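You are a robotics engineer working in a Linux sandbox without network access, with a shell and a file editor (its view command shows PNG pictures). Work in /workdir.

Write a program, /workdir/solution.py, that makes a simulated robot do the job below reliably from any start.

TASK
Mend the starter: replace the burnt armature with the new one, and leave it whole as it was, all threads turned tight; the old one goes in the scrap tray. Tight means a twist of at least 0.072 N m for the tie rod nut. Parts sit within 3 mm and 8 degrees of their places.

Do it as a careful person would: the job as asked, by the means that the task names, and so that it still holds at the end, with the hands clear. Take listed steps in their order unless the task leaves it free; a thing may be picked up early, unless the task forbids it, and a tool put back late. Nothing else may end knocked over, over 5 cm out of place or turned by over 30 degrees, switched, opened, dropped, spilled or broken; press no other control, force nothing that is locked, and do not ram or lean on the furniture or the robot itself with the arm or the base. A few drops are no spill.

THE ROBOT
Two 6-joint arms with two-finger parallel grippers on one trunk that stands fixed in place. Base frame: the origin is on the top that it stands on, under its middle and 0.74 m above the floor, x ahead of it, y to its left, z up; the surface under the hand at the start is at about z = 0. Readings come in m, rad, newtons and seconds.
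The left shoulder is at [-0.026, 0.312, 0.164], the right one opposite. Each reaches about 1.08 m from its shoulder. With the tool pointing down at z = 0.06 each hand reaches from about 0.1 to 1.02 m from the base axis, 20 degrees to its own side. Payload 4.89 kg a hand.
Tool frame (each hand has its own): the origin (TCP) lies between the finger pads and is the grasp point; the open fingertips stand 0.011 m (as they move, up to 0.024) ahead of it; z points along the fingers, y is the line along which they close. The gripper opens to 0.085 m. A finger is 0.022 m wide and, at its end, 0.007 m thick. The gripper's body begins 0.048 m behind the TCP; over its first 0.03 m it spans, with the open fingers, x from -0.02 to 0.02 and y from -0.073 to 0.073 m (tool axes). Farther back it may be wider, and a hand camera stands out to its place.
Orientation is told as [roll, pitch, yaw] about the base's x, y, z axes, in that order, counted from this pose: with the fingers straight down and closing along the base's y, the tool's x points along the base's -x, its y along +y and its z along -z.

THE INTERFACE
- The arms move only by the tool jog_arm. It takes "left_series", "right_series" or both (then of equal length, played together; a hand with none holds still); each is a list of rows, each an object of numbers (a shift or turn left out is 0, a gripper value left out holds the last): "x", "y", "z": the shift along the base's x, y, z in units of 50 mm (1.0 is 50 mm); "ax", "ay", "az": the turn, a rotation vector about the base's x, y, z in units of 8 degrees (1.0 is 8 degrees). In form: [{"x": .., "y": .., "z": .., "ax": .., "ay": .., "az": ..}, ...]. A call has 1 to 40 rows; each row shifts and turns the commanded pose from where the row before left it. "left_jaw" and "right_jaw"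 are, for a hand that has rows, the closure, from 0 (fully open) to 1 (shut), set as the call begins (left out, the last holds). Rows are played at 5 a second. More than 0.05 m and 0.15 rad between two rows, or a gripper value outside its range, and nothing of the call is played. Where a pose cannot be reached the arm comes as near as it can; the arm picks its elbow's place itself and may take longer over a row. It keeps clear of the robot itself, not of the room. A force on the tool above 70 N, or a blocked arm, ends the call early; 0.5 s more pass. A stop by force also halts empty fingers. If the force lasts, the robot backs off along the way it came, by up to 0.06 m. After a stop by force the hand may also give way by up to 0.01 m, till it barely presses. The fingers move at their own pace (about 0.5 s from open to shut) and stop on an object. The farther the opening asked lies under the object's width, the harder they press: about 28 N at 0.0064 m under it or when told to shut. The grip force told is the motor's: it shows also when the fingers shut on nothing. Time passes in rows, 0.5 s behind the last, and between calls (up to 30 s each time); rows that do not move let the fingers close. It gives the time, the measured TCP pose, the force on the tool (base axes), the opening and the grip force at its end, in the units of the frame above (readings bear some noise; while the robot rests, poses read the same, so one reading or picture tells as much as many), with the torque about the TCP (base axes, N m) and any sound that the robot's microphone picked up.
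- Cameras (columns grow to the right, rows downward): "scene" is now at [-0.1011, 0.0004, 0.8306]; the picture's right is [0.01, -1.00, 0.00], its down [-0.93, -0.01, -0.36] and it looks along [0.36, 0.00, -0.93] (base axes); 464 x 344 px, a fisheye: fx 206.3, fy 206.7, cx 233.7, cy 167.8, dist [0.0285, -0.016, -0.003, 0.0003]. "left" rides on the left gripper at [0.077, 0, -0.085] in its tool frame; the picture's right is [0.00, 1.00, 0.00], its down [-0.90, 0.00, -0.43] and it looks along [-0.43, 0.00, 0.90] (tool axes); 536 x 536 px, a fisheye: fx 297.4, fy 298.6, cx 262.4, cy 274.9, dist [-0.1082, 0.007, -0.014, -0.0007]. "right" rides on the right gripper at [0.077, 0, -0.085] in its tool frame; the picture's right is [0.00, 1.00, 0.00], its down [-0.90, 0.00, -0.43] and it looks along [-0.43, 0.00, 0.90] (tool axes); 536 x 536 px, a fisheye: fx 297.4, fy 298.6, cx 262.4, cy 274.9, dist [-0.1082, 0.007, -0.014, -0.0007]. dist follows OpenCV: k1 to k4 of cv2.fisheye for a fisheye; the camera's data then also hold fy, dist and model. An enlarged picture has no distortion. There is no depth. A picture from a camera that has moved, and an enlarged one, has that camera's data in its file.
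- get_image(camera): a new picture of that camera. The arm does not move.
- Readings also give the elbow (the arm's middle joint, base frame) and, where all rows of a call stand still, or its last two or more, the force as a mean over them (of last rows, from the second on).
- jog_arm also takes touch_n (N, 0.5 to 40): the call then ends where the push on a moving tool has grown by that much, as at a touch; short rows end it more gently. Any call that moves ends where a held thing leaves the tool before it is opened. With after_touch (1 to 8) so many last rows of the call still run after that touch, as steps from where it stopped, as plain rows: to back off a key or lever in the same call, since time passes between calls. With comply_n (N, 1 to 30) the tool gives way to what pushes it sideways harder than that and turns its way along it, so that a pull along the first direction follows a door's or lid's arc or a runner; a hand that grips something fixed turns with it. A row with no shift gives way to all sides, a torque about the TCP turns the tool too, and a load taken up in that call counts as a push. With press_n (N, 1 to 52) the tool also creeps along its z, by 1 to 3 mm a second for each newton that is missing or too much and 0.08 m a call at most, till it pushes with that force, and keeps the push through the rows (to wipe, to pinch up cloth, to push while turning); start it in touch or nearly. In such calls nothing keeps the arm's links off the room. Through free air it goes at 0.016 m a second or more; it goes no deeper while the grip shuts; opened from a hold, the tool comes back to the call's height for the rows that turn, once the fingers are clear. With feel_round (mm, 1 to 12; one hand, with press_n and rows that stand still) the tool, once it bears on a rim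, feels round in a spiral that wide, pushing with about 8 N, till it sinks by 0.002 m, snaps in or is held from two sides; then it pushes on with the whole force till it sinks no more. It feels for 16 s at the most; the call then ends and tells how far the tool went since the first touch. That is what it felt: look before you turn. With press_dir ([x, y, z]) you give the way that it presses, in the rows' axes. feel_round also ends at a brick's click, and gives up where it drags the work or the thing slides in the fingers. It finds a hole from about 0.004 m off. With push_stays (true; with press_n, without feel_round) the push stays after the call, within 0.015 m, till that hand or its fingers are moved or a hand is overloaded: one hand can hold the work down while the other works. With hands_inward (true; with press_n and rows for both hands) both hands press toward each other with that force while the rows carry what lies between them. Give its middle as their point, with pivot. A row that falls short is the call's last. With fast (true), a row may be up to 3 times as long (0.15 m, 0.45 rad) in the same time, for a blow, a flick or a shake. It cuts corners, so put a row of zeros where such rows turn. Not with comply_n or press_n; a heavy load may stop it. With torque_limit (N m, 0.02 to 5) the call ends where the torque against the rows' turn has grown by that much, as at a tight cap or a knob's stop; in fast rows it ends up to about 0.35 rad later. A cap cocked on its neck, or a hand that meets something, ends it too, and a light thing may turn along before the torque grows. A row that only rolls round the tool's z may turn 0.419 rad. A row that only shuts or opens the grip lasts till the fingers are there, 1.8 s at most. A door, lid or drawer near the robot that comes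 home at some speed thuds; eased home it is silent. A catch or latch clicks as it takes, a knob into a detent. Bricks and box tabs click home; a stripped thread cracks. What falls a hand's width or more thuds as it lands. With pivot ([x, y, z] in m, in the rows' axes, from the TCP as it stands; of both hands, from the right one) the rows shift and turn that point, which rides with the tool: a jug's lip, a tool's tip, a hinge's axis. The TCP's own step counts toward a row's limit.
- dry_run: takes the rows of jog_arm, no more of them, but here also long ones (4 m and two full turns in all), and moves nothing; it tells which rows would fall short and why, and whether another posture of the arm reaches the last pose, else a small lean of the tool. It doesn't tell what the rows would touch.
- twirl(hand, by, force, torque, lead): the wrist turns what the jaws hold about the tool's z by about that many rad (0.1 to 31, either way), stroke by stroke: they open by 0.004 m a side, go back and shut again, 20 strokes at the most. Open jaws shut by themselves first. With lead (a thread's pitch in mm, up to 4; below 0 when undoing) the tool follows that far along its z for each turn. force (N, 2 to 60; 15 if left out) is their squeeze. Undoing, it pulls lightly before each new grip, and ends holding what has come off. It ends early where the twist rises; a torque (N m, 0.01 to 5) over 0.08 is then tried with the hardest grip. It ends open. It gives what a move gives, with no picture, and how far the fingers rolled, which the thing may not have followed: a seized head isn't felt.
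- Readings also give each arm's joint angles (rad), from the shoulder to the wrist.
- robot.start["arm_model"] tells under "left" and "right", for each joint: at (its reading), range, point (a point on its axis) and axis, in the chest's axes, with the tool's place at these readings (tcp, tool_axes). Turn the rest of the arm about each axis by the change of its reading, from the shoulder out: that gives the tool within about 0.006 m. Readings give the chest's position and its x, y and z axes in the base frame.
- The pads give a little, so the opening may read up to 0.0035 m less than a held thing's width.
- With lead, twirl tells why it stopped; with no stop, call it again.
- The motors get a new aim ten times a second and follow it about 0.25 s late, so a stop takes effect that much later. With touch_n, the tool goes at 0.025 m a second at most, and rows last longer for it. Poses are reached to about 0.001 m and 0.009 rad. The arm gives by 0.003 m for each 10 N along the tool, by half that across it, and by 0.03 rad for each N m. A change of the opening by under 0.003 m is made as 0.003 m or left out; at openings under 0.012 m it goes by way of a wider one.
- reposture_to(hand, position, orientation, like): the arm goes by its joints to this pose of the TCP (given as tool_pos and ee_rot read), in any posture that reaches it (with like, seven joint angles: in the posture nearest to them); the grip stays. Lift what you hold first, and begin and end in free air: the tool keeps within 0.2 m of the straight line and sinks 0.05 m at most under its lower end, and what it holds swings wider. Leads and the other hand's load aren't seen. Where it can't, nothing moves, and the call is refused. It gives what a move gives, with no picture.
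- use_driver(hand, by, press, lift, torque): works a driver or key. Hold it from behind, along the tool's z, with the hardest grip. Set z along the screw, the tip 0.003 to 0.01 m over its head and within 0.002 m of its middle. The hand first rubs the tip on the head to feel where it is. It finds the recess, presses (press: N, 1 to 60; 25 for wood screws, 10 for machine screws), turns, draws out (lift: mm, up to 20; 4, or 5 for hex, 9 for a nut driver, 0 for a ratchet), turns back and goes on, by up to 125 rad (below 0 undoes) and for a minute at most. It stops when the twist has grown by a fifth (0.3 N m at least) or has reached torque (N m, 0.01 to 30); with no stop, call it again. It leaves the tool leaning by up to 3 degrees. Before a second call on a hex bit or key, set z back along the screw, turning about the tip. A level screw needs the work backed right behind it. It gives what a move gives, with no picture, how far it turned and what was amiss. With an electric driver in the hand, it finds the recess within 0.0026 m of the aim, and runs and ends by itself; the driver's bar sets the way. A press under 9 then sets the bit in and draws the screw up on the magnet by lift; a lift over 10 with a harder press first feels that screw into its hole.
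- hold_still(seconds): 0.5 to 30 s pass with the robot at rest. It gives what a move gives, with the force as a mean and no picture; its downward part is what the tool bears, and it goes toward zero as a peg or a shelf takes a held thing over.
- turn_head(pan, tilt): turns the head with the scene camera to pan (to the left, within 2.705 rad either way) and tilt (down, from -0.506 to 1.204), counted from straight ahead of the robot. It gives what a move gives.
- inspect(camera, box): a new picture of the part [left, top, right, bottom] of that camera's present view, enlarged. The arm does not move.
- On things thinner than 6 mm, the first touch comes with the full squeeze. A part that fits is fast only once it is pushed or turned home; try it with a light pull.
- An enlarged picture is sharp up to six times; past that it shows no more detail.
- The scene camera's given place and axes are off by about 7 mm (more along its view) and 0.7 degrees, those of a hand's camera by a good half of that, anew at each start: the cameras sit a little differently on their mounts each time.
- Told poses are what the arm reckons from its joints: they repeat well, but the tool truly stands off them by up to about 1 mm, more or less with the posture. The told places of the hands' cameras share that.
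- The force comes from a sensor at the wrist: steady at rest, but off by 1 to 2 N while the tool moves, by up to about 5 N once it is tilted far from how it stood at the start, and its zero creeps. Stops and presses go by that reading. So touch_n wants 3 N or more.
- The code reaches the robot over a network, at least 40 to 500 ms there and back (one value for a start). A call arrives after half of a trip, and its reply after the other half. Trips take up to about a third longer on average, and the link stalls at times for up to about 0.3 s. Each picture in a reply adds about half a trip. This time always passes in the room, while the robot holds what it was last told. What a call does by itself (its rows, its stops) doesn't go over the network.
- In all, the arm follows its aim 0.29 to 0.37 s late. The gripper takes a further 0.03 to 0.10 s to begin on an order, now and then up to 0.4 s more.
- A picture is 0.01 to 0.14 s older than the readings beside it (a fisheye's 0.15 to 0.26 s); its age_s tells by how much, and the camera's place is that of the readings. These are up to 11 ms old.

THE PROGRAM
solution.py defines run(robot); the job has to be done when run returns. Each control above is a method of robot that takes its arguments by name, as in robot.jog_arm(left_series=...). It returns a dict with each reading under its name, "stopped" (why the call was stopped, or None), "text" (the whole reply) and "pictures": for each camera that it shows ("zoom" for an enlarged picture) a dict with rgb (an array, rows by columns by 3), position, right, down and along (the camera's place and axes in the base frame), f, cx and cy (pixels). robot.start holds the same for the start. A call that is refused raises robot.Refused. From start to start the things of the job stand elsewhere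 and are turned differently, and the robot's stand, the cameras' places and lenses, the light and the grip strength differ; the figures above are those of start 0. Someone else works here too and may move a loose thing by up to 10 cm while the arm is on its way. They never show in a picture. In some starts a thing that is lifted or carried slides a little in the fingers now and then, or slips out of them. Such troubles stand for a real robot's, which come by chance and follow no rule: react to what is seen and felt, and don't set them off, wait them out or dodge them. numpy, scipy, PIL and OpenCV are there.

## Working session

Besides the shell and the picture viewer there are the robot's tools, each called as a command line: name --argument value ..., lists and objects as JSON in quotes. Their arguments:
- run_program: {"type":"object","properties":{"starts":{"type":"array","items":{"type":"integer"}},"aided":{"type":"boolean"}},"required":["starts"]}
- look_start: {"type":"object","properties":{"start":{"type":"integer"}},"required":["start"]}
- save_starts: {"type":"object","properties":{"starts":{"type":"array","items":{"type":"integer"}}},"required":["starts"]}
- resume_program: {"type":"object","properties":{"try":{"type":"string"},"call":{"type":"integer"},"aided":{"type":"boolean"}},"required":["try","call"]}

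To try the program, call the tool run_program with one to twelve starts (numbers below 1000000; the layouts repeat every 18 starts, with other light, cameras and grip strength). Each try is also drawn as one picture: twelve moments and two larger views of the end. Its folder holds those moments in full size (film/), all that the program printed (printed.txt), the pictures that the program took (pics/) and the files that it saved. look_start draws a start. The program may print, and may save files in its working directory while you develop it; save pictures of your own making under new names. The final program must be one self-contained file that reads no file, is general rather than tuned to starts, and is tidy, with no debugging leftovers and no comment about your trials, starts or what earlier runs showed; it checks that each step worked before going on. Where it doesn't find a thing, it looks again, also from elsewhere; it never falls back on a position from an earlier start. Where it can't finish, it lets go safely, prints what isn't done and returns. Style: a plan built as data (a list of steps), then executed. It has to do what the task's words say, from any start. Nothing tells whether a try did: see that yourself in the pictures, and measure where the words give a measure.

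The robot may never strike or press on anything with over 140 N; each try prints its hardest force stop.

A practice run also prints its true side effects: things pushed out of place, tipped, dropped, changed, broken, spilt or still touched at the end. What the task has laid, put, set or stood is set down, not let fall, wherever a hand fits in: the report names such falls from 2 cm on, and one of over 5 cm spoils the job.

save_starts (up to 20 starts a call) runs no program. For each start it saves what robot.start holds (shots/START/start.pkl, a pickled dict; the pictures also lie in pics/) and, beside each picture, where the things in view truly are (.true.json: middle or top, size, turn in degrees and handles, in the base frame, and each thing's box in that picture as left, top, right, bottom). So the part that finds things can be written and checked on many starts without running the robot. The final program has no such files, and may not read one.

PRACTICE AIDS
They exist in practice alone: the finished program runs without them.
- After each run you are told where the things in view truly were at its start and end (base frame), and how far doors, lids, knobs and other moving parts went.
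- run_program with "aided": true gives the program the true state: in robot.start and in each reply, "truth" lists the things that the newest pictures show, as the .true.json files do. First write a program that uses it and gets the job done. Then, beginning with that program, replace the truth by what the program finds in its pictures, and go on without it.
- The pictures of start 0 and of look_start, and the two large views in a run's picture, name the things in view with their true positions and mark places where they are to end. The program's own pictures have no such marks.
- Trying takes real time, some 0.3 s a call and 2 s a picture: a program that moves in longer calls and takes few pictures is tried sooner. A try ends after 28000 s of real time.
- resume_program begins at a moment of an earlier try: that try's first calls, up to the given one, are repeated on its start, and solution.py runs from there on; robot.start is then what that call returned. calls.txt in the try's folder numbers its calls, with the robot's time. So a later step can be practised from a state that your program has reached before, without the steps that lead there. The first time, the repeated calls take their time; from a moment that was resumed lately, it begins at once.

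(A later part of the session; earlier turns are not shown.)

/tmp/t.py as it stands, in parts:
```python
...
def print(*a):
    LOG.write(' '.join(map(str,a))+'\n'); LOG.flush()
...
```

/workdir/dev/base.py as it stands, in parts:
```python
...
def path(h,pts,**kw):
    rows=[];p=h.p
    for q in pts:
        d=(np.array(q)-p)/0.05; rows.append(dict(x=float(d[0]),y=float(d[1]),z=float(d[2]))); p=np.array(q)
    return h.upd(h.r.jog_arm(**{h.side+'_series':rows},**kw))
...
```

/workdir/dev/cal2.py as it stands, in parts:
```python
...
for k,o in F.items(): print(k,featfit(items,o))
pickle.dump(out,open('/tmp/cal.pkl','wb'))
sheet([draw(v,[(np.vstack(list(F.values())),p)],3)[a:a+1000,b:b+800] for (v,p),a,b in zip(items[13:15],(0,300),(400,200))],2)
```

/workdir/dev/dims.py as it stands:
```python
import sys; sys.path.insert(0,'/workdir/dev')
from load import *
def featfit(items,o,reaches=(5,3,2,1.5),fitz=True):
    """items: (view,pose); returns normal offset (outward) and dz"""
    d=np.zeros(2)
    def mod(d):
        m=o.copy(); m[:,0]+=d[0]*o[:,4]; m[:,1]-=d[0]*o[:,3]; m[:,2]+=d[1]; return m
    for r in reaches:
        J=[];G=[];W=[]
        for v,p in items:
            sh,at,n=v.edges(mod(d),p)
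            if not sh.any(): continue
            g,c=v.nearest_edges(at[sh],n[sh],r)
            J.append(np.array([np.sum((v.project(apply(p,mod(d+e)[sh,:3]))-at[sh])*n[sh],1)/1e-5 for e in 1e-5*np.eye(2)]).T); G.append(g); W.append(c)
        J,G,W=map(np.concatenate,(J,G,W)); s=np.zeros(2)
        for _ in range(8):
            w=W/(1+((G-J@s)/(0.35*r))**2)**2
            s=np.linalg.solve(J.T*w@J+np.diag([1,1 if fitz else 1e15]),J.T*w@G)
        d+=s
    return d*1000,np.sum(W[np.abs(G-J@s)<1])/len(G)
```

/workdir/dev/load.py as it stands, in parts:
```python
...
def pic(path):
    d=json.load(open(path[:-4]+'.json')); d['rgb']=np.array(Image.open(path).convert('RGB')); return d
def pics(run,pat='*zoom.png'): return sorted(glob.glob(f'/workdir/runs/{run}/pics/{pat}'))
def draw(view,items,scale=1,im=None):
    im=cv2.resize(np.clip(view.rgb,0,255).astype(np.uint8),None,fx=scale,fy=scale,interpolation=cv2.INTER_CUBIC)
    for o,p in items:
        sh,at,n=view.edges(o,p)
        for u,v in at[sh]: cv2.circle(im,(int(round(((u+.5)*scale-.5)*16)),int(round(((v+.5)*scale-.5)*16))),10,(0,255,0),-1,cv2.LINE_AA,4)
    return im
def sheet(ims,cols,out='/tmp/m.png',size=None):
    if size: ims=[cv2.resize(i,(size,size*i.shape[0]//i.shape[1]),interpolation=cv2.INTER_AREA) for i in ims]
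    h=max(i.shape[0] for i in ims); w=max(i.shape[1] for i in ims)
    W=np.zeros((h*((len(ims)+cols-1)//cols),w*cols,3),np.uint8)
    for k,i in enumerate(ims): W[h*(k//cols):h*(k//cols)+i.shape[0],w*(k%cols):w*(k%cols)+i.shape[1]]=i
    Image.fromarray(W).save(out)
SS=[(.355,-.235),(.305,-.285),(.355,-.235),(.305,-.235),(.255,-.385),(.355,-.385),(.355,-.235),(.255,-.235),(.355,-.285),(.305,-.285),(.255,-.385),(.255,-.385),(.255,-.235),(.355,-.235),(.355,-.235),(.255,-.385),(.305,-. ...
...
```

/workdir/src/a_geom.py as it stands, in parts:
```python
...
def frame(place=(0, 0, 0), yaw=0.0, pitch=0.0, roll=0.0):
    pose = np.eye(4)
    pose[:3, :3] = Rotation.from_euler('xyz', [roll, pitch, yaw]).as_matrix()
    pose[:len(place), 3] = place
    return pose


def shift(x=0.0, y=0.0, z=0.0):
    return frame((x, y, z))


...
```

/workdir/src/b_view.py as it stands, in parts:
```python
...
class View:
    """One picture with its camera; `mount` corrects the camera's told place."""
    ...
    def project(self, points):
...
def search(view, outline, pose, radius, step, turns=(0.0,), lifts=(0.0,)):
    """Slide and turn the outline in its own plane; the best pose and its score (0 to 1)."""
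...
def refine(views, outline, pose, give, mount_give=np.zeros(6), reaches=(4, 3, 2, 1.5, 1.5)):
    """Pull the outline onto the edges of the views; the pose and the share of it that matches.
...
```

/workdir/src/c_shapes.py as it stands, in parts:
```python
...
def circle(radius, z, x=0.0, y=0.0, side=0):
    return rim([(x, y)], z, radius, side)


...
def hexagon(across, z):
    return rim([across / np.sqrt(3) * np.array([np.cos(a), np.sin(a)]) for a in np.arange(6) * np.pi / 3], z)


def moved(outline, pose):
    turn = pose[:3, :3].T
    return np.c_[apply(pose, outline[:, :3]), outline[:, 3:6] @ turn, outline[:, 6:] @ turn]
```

View /tmp/m.png

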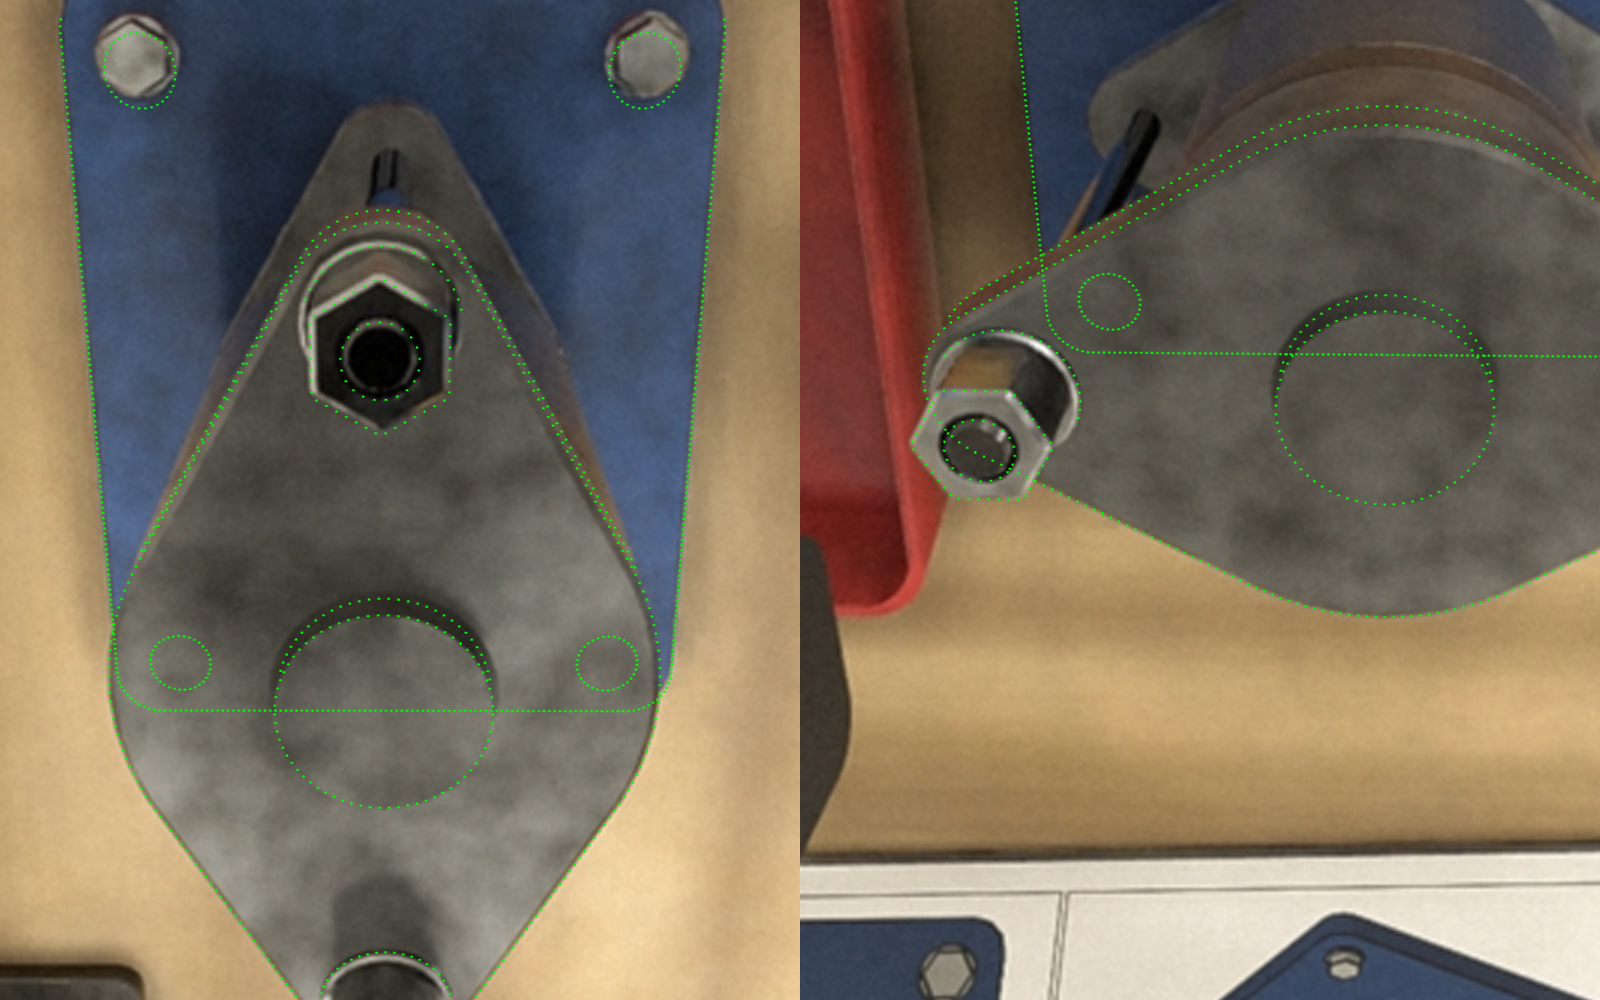

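```bash
cd /workdir; cat > dev/cal3.py <<'E'
import sys; sys.path.insert(0,'/workdir/dev')
from dims import *
import pickle
C=[(0,0,.0287),(.039,0,.0092),(-.039,0,.0092)]
M=np.vstack([rim(C,.1272,side=-1),circle(.0111,.132),box(.1284,.1044,.010,.008),moved(hexagon(.012,.14),shift(.039)),moved(hexagon(.012,.14),shift(-.039))])
fs=pics('004_start0')+pics('011_start0')[:1]
for f in fs+pics('005_start0')+pics('006_start0')+pics('008_start0'):
    d=pic(f); print(f[14:],np.round(d['position'],3),np.round(d['along'],2),d['f'])
sheet([pic(f)['rgb'] for f in pics('004_start0')+pics('005_start0')+pics('008_start0')],6,size=268)
E
python3 dev/cal3.py
```

```text
004_start0/pics/010_zoom.png [ 0.35 -0.12  0.24] [ 0.   -0.43 -0.9 ] 1241.0
004_start0/pics/012_zoom.png [ 0.35 -0.12  0.24] [ 0.   -0.43 -0.9 ] 1254.1
004_start0/pics/015_zoom.png [ 0.37 -0.27  0.24] [-0.07  0.42 -0.91] 1239.6
004_start0/pics/018_zoom.png [ 0.37 -0.27  0.24] [-0.06  0.43 -0.9 ] 1239.6
004_start0/pics/021_zoom.png [ 0.37 -0.27  0.25] [-0.06  0.43 -0.9 ] 1239.6
011_start0/pics/011_zoom.png [ 0.36 -0.27  0.27] [ 0.    0.42 -0.91] 1225.3
005_start0/pics/022_zoom.png [ 0.37 -0.27  0.25] [-0.06  0.43 -0.9 ] 1239.6
005_start0/pics/028_zoom.png [ 0.33 -0.18  0.11] [ 0.    0.43 -0.9 ] 1285.8
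005_start0/pics/032_zoom.png [ 0.33 -0.18  0.16] [ 0.    0.44 -0.9 ] 1759.5
005_start0/pics/047_zoom.png [ 0.28 -0.18  0.11] [ 0.    0.43 -0.9 ] 1285.8
005_start0/pics/050_zoom.png [ 0.28 -0.18  0.16] [ 0.    0.43 -0.9 ] 1747.9
005_start0/pics/053_zoom.png [ 0.35 -0.31  0.28] [-0.    0.43 -0.9 ] 681.0
005_start0/pics/056_zoom.png [ 0.35 -0.31  0.22] [ 0.    0.43 -0.9 ] 265.5
005_start0/pics/061_zoom.png [ 0.35 -0.31  0.27] [-0.    0.43 -0.9 ] 358.2
006_start0/pics/063_zoom.png [ 0.35 -0.31  0.27] [-0.    0.43 -0.9 ] 358.2
006_start0/pics/070_zoom.png [ 0.47 -0.28  0.19] [-0.    0.42 -0.91] 729.7
006_start0/pics/073_zoom.png [ 0.35 -0.31  0.26] [-0.    0.43 -0.9 ] 900.4
006_start0/pics/078_zoom.png [ 0.35 -0.03  0.18] [ 0.   -0.97 -0.23] 1413.1
006_start0/pics/083_zoom.png [ 0.35 -0.31  0.2 ] [ 0.    0.43 -0.9 ] 582.0
006_start0/pics/085_zoom.png [ 0.35 -0.31  0.2 ] [ 0.    0.43 -0.9 ] 582.0
006_start0/pics/089_zoom.png [ 0.35 -0.31  0.27] [ 0.    0.44 -0.9 ] 589.7
006_start0/pics/096_zoom.png [ 0.22 -0.2   0.17] [ 0.    0.43 -0.9 ] 1102.8
006_start0/pics/099_zoom.png [ 0.35 -0.31  0.26] [ 0.    0.43 -0.9 ] 900.4
006_start0/pics/103_zoom.png [ 0.35 -0.03  0.18] [ 0.   -0.98 -0.22] 1413.1
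006_start0/pics/110_zoom.png [ 0.35 -0.31  0.21] [ 0.    0.43 -0.9 ] 625.2
006_start0/pics/114_zoom.png [ 0.35 -0.31  0.35] [ 0.    0.43 -0.9 ] 575.4
006_start0/pics/116_zoom.png [ 0.35 -0.21  0.36] [ 0.    0.43 -0.9 ] 928.6
006_start0/pics/119_zoom.png [ 0.35 -0.17  0.38] [-0.    0.02 -1.  ] 569.0
008_start0/pics/122_zoom.png [ 0.35 -0.17  0.38] [-0.    0.03 -1.  ] 569.0
008_start0/pics/136_zoom.png [ 0.39 -0.41  0.23] [ 0.    0.06 -1.  ] 578.3
008_start0/pics/140_zoom.png [ 0.26 -0.37  0.24] [-0.01  0.43 -0.9 ] 1151.5
008_start0/pics/143_zoom.png [ 0.25 -0.37  0.2 ] [ 0.01  0.43 -0.9 ] 809.8
008_start0/pics/146_zoom.png [ 0.25 -0.37  0.36] [ 0.01  0.43 -0.9 ] 887.0
008_start0/pics/149_zoom.png [ 0.35 -0.31  0.3 ] [-0.    0.43 -0.9 ] 1200.6
008_start0/pics/154_zoom.png [ 0.35 -0.31  0.28] [ 0.    0.44 -0.9 ] 1019.8
008_start0/pics/168_zoom.png [ 0.35 -0.31  0.27] [ 0.    0.43 -0.9 ] 1009.2
008_start0/pics/175_zoom.png [ 0.35 -0.31  0.25] [-0.    0.43 -0.9 ] 463.1
008_start0/pics/180_zoom.png [ 0.35 -0.31  0.28] [ 0.    0.43 -0.9 ] 707.0
008_start0/pics/188_zoom.png [ 0.35 -0.27  0.26] [ 0.01  0.43 -0.9 ] 1717.1
008_start0/pics/190_zoom.png [ 0.35 -0.27  0.25] [-0.    0.43 -0.9 ] 1570.9
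```

View /tmp/m.png

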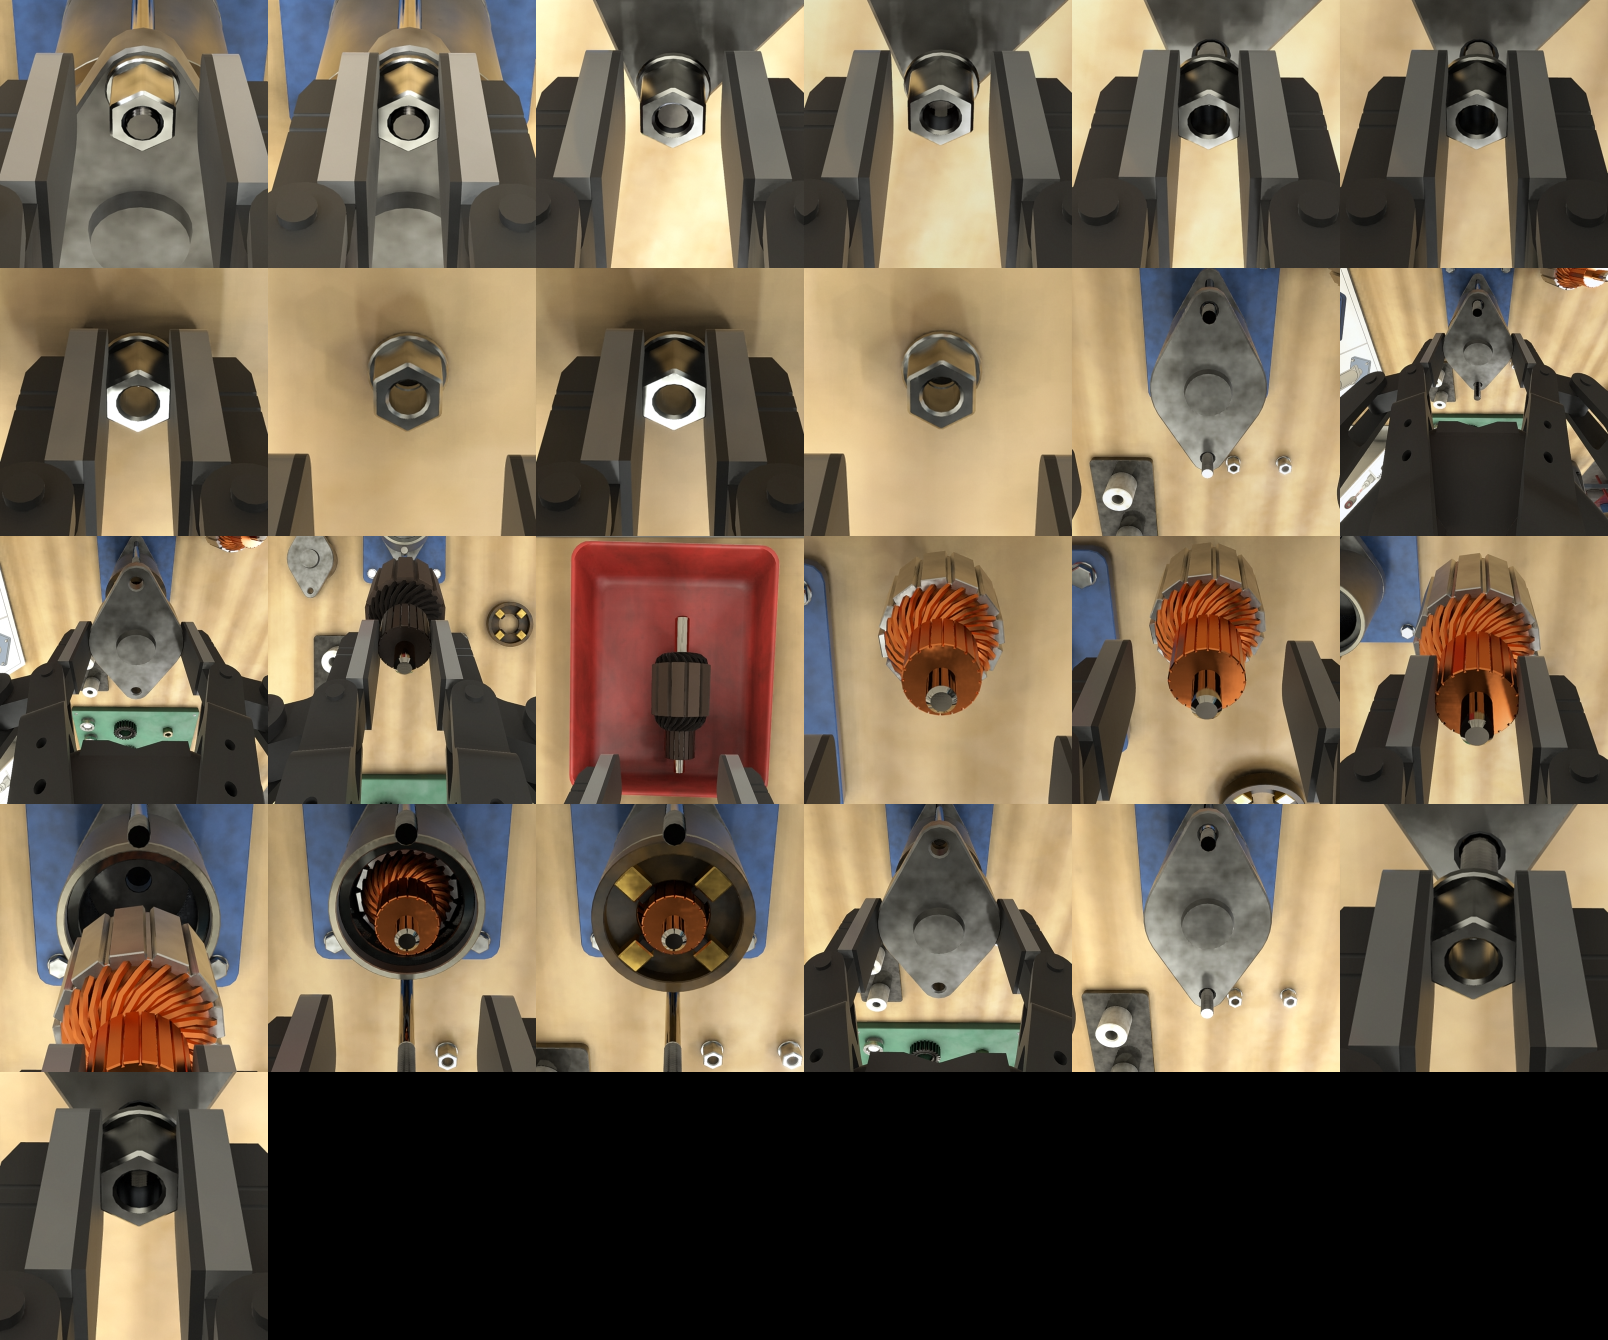

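```bash
cd /workdir; cat > dev/cal3.py <<'E'
import sys; sys.path.insert(0,'/workdir/dev')
from dims import *
import pickle
C=[(0,0,.0287),(.039,0,.0092),(-.039,0,.0092)]
base=box(.1284,.1044,.010,.008)
cover=np.vstack([rim(C,.1272,side=-1),circle(.0111,.132)])
rods=np.vstack([circle(.003,.141,x) for x in(.039,-.039)])
P=lambda r,n:pic(f'/workdir/runs/{r}_start0/pics/{n}_zoom.png')
S=frame(SS[0],np.pi/2)
v=View(P('005','053')); M=np.vstack([cover,base,rods])
p,sc=search(v,M,S,0.01,0.001,[0],np.arange(-.012,.013,.002)); print(sc,(p-S)[:3,3]*1000)
p,q=refine([v],M,p,[.002,.002,.002,.01,.01,.01]); print(q,(p-S)[:3,3]*1000)
Cam=S@np.linalg.inv(p)@v.told; D=np.linalg.inv(v.told)@Cam
mount=np.r_[D[:3,3],Rotation.from_matrix(D[:3,:3]).as_rotvec()]; print(mount*1000)
def V(r,n): return View(P(r,n),mount)
brass=np.vstack([moved(box(.008,.008,.012),frame(yaw=a)@shift(.019)) for a in np.pi/4+np.arange(4)*np.pi/2])
RF=dict(out=circle(.028,.012),inn=circle(.023,.012),brass=brass)
AF=dict(com=circle(.011,.098),shaft=circle(.0035,.108),core=circle(.02,.064),corel=circle(.02,.026,side=1))
KF=dict(out=circle(.028,.097),inn=circle(.025,.097),rods=rods)
ims=[]
def do(v,F,p0,give=[.002,.002,.0001,.0001,.0001,.05],extra=()):
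    M=np.vstack(list(F.values())); p,sc=search(v,M,p0,0.008,0.0007,np.radians([-3,0,3])); p,q=refine([v],M,p,give)
    print(round(sc,2),round(q,2),(p-p0)[:3,3]*1000); ims.append(draw(v,[(M,p),*extra],1)); return (v,p)
it=[do(V('006','073'),RF,S@shift(z=.093),extra=[(np.vstack([base,rods]),S)]),do(V('006','083'),RF,S@shift(z=.093)),do(V('008','168'),RF,S@shift(z=.093)),do(V('006','096'),RF,frame((.22,-.12),np.pi/2))]
for k,o in RF.items(): print(k,featfit(it,o),featfit(it,o,fitz=False))
it=[do(V('006','099'),KF,S,extra=[(base,S)]),do(V('006','116'),KF,S,extra=[(base,S)]),do(V('008','154'),KF,S,extra=[(np.vstack(list(AF.values())),S@shift(z=.013))])]
for k,o in KF.items(): print(k,featfit(it,o),featfit(it,o,fitz=False))
A=frame((.255,-.289),np.pi/2)
it=[do(V('008','140'),AF,A),do(V('008','143'),AF,A)]
for k,o in AF.items(): print(k,featfit(it,o),featfit(it,o,fitz=False))
NF=dict(hex=hexagon(.012,.012),hole=circle(.0038,.012),fl=circle(.0074,.0012,side=1))
it=[do(V('005','032'),NF,frame((.33,-.1),np.pi/2)),do(V('005','050'),NF,frame((.28,-.1),np.pi/2))]
for k,o in NF.items(): print(k,featfit(it,o),featfit(it,o,fitz=False))
CF=dict(top=rim(C,.0222),boss=circle(.0111,.027),holes=np.vstack([circle(.0037,.023,x) for x in(.039,-.039)]))
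it=[do(V('006','070'),CF,frame((.47,-.22),np.pi/2))]
for k,o in CF.items(): print(k,featfit(it,o,fitz=False))
sheet(ims,4,size=420)
E
python3 dev/cal3.py
```

```text
0.6220807144855618 [-1. -7.  6.]
0.6149563789367676 [-1.82 -7.    6.18]
[-0.75  2.92  8.44 -2.62 -3.07 -4.34]
0.5 0.26 [-0.56 -0.79  0.01]
0.52 0.27 [-0.41 -0.27  0.01]
0.51 0.24 [-0.31 -0.29  0.01]
0.59 0.22 [1.15 0.03 0.01]
out (array([0.38, 0.12]), np.float32(0.3058715)) (array([0.38, 0.  ]), np.float32(0.2878906))
inn (array([0.81, 0.09]), np.float32(0.33369258)) (array([0.85, 0.  ]), np.float32(0.32674524))
brass (array([-0.  ,  0.02]), np.float32(0.5192735)) (array([-0.,  0.]), np.float32(0.5269817))
0.66 0.28 [ 0.1  -1.47  0.  ]
0.83 0.44 [ 0.58 -0.59  0.01]
0.71 0.22 [ 0.14 -0.67  0.01]
out (array([0.1 , 1.09]), np.float32(0.48419413)) (array([0.05, 0.  ]), np.float32(0.4153483))
inn (array([0.41, 1.72]), np.float32(0.38842833)) (array([0.67, 0.  ]), np.float32(0.3836845))
rods (array([-0.28,  1.11]), np.float32(0.52350074)) (array([-0.04,  0.  ]), np.float32(0.38761383))
0.39 0.18 [ 0.07 -0.63 -0.  ]
0.31 0.19 [ 0.   -0.53 -0.  ]
com (array([-0.08, -1.27]), np.float32(0.42543596)) (array([ 0.21, -0.  ]), np.float32(0.24229348))
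shaft (array([-0.04,  0.02]), np.float32(0.32318866)) (array([-0.03,  0.  ]), np.float32(0.3022513))
core (array([-0.13,  0.87]), np.float32(0.25341547)) (array([0.02, 0.  ]), np.float32(0.19537908))
corel (array([0.03, 5.45]), np.float32(0.41710827)) (array([-0.1,  0. ]), np.float32(0.1206549))
0.75 0.26 [ 0.7   0.06 -0.  ]
0.66 0.25 [ 0.59 -0.08  0.  ]
hex (array([-0.04,  0.26]), np.float32(0.27301338)) (array([0.02, 0.  ]), np.float32(0.23315023))
hole (array([-0.  , -0.04]), np.float32(0.33546022)) (array([ 0., -0.]), np.float32(0.31419122))
fl (array([0.13, 0.29]), np.float32(0.3413621)) (array([0.03, 0.  ]), np.float32(0.33943927))
0.12 0.08 [-7.36  4.33 -0.  ]
top (array([0.02, 0.  ]), np.float32(0.11052251))
boss (array([-0.48, -0.  ]), np.float32(0.022204788))
holes (array([ 0.03, -0.  ]), np.float32(0.017435318))
```

View /tmp/m.png

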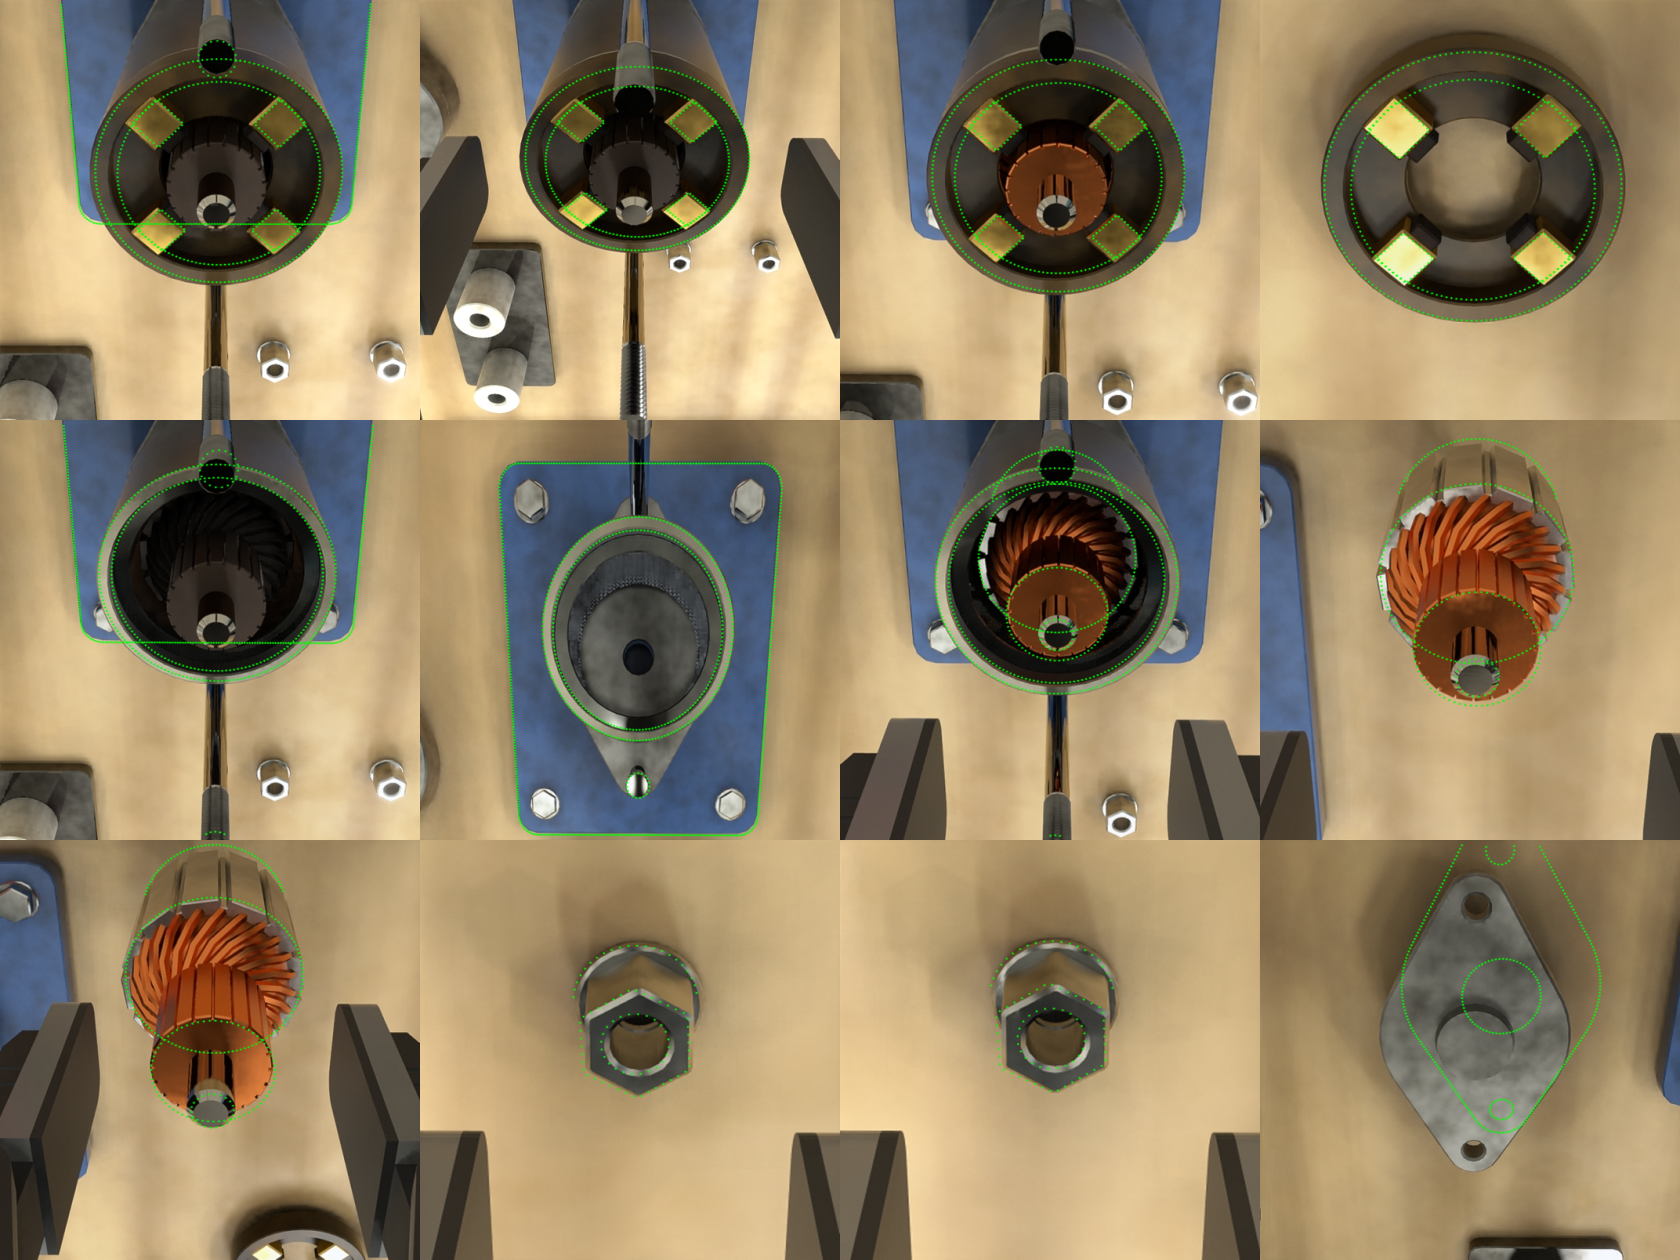

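```bash
cd /workdir; cat > dev/prof.py <<'E'
import sys; sys.path.insert(0,'/workdir/dev')
from dims import *
mount=np.array([-0.75,2.92,8.44,-2.62,-3.07,-4.34])/1000
v=View(pic('/workdir/runs/008_start0/pics/136_zoom.png'),mount)
def ortho(v,c,w,h,z,res):
    X,Y=np.meshgrid(c[0]+np.arange(-h/2,h/2,res),c[1]+np.arange(-w/2,w/2,res),indexing='ij')
    uv=v.project(np.stack([X,Y,0*X+z],-1)).astype(np.float32)
    im=np.clip(255*(cv2.remap(v.rgb,uv,None,cv2.INTER_CUBIC).clip(0,255)/255)**0.6,0,255).astype(np.uint8)
    for k in range(int(w/0.005)+1):
        x=int(k*0.005/res); cv2.line(im,(x,0),(x,12),(0,255,0),1)
        if k%2==0: cv2.putText(im,str(k*5),(x+2,28),0,.5,(0,255,0))
    return im
a=ortho(v,(0.378,-0.42),0.15,0.06,0.024,0.0001)
import pickle
m,p=pickle.load(open('/tmp/cal.pkl','rb'))[8]
ims=[a]+[ortho(View(pic(f),m),(0.335,-0.145),0.15,0.15,0.02,0.0003) for f in ['/workdir/runs/010_start8/pics/009_left.png']]
sheet(ims,1)
E
python3 dev/prof.py
```

```text
(no output)
```

View /tmp/m.png

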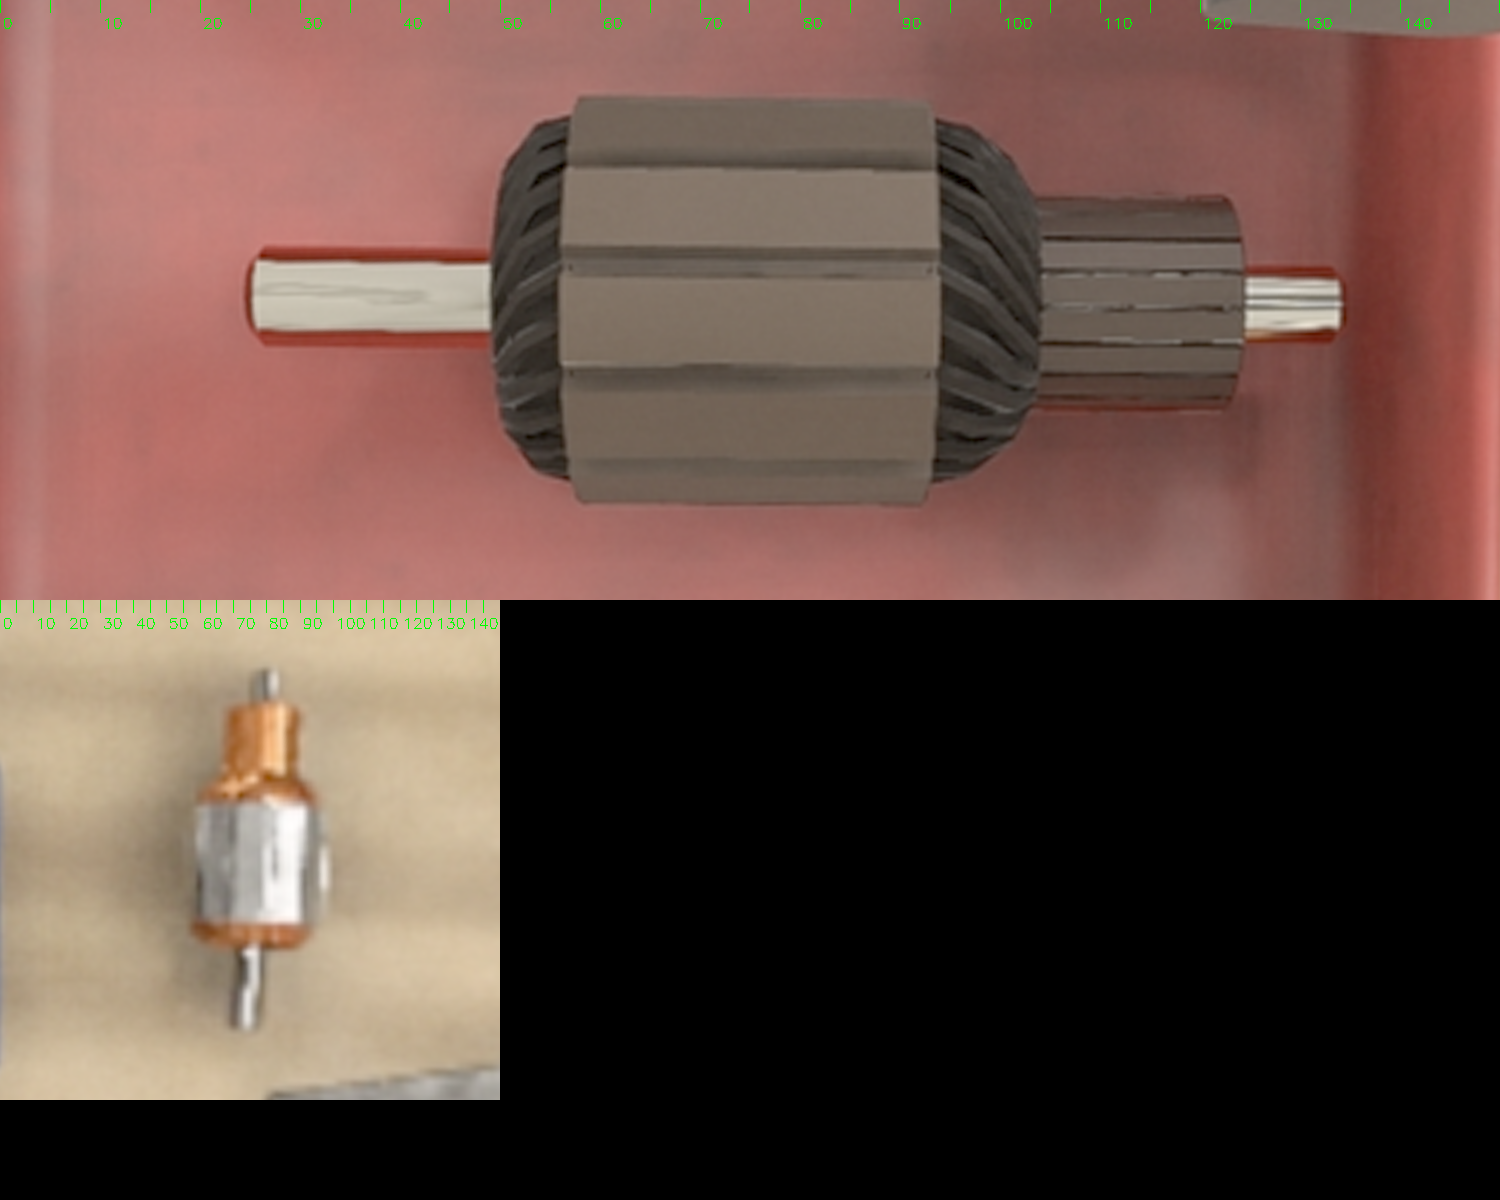

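```bash
cd /workdir; cat > dev/col.py <<'E'
import sys; sys.path.insert(0,'/workdir/dev')
from dims import *
def tints(rgb):
    r, g, b = np.moveaxis(np.log(cv2.blur(rgb, (3,3)) + 8), -1, 0)
    tint = np.dstack([r - g, g - b])
    woody = (abs(tint - (0.2, 0.38)) < (0.12, 0.2)).all(-1)
    ref=np.median(tint[woody], 0)
    return tint - ref,ref,np.median(g[woody]),g
COL={'wood':((-.07,.08),(-.14,.2)),'blue':((-2,-.3),(-2,-.55)),'red':((.55,3),(-.8,-.1)),'copper':((.2,1),(0.0,1.5)),'pale':((-.3,-.09),(-.6,-.2))}
RGB={'wood':(200,170,110),'blue':(0,0,255),'red':(255,0,0),'copper':(255,0,255),'pale':(255,255,255)}
ims=[]
for s in [1,4,5,7,8,12,16,20,21,24,27,28]:
    v=View(pic(f'/workdir/runs/010_start{s}/pics/007_zoom.png'))
    t,ref,g0,g=tints(v.rgb); print(s,ref,np.exp(g0))
    out=np.zeros(v.rgb.shape,np.uint8)
    for k,(a,b) in COL.items():
        m=(t[...,0]>a[0])&(t[...,0]<a[1])&(t[...,1]>b[0])&(t[...,1]<b[1])
        if k=='pale': m&=g>g0+.1
        out[m]=RGB[k]
    X,Y=np.meshgrid(np.arange(.7,-.05,-.002),np.arange(.2,-.8,-.002),indexing='ij')
    uv=v.project(np.stack([X,Y,0*X],-1)).astype(np.float32)
    ims.append(cv2.remap(out,uv,None,cv2.INTER_NEAREST))
sheet(ims,4,size=400)
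E
python3 dev/col.py
```

```text
1 [0.15 0.32] 131.44446
4 [0.18 0.33] 118.11114
5 [0.18 0.32] 137.00002
7 [0.19 0.35] 139.66666
8 [0.14 0.3 ] 132.99997
12 [0.18 0.32] 124.33333
16 [0.14 0.33] 148.55554
20 [0.18 0.33] 141.66667
21 [0.15 0.33] 166.11113
24 [0.17 0.31] 134.00005
27 [0.17 0.3 ] 135.8889
28 [0.19 0.37] 116.333336
```

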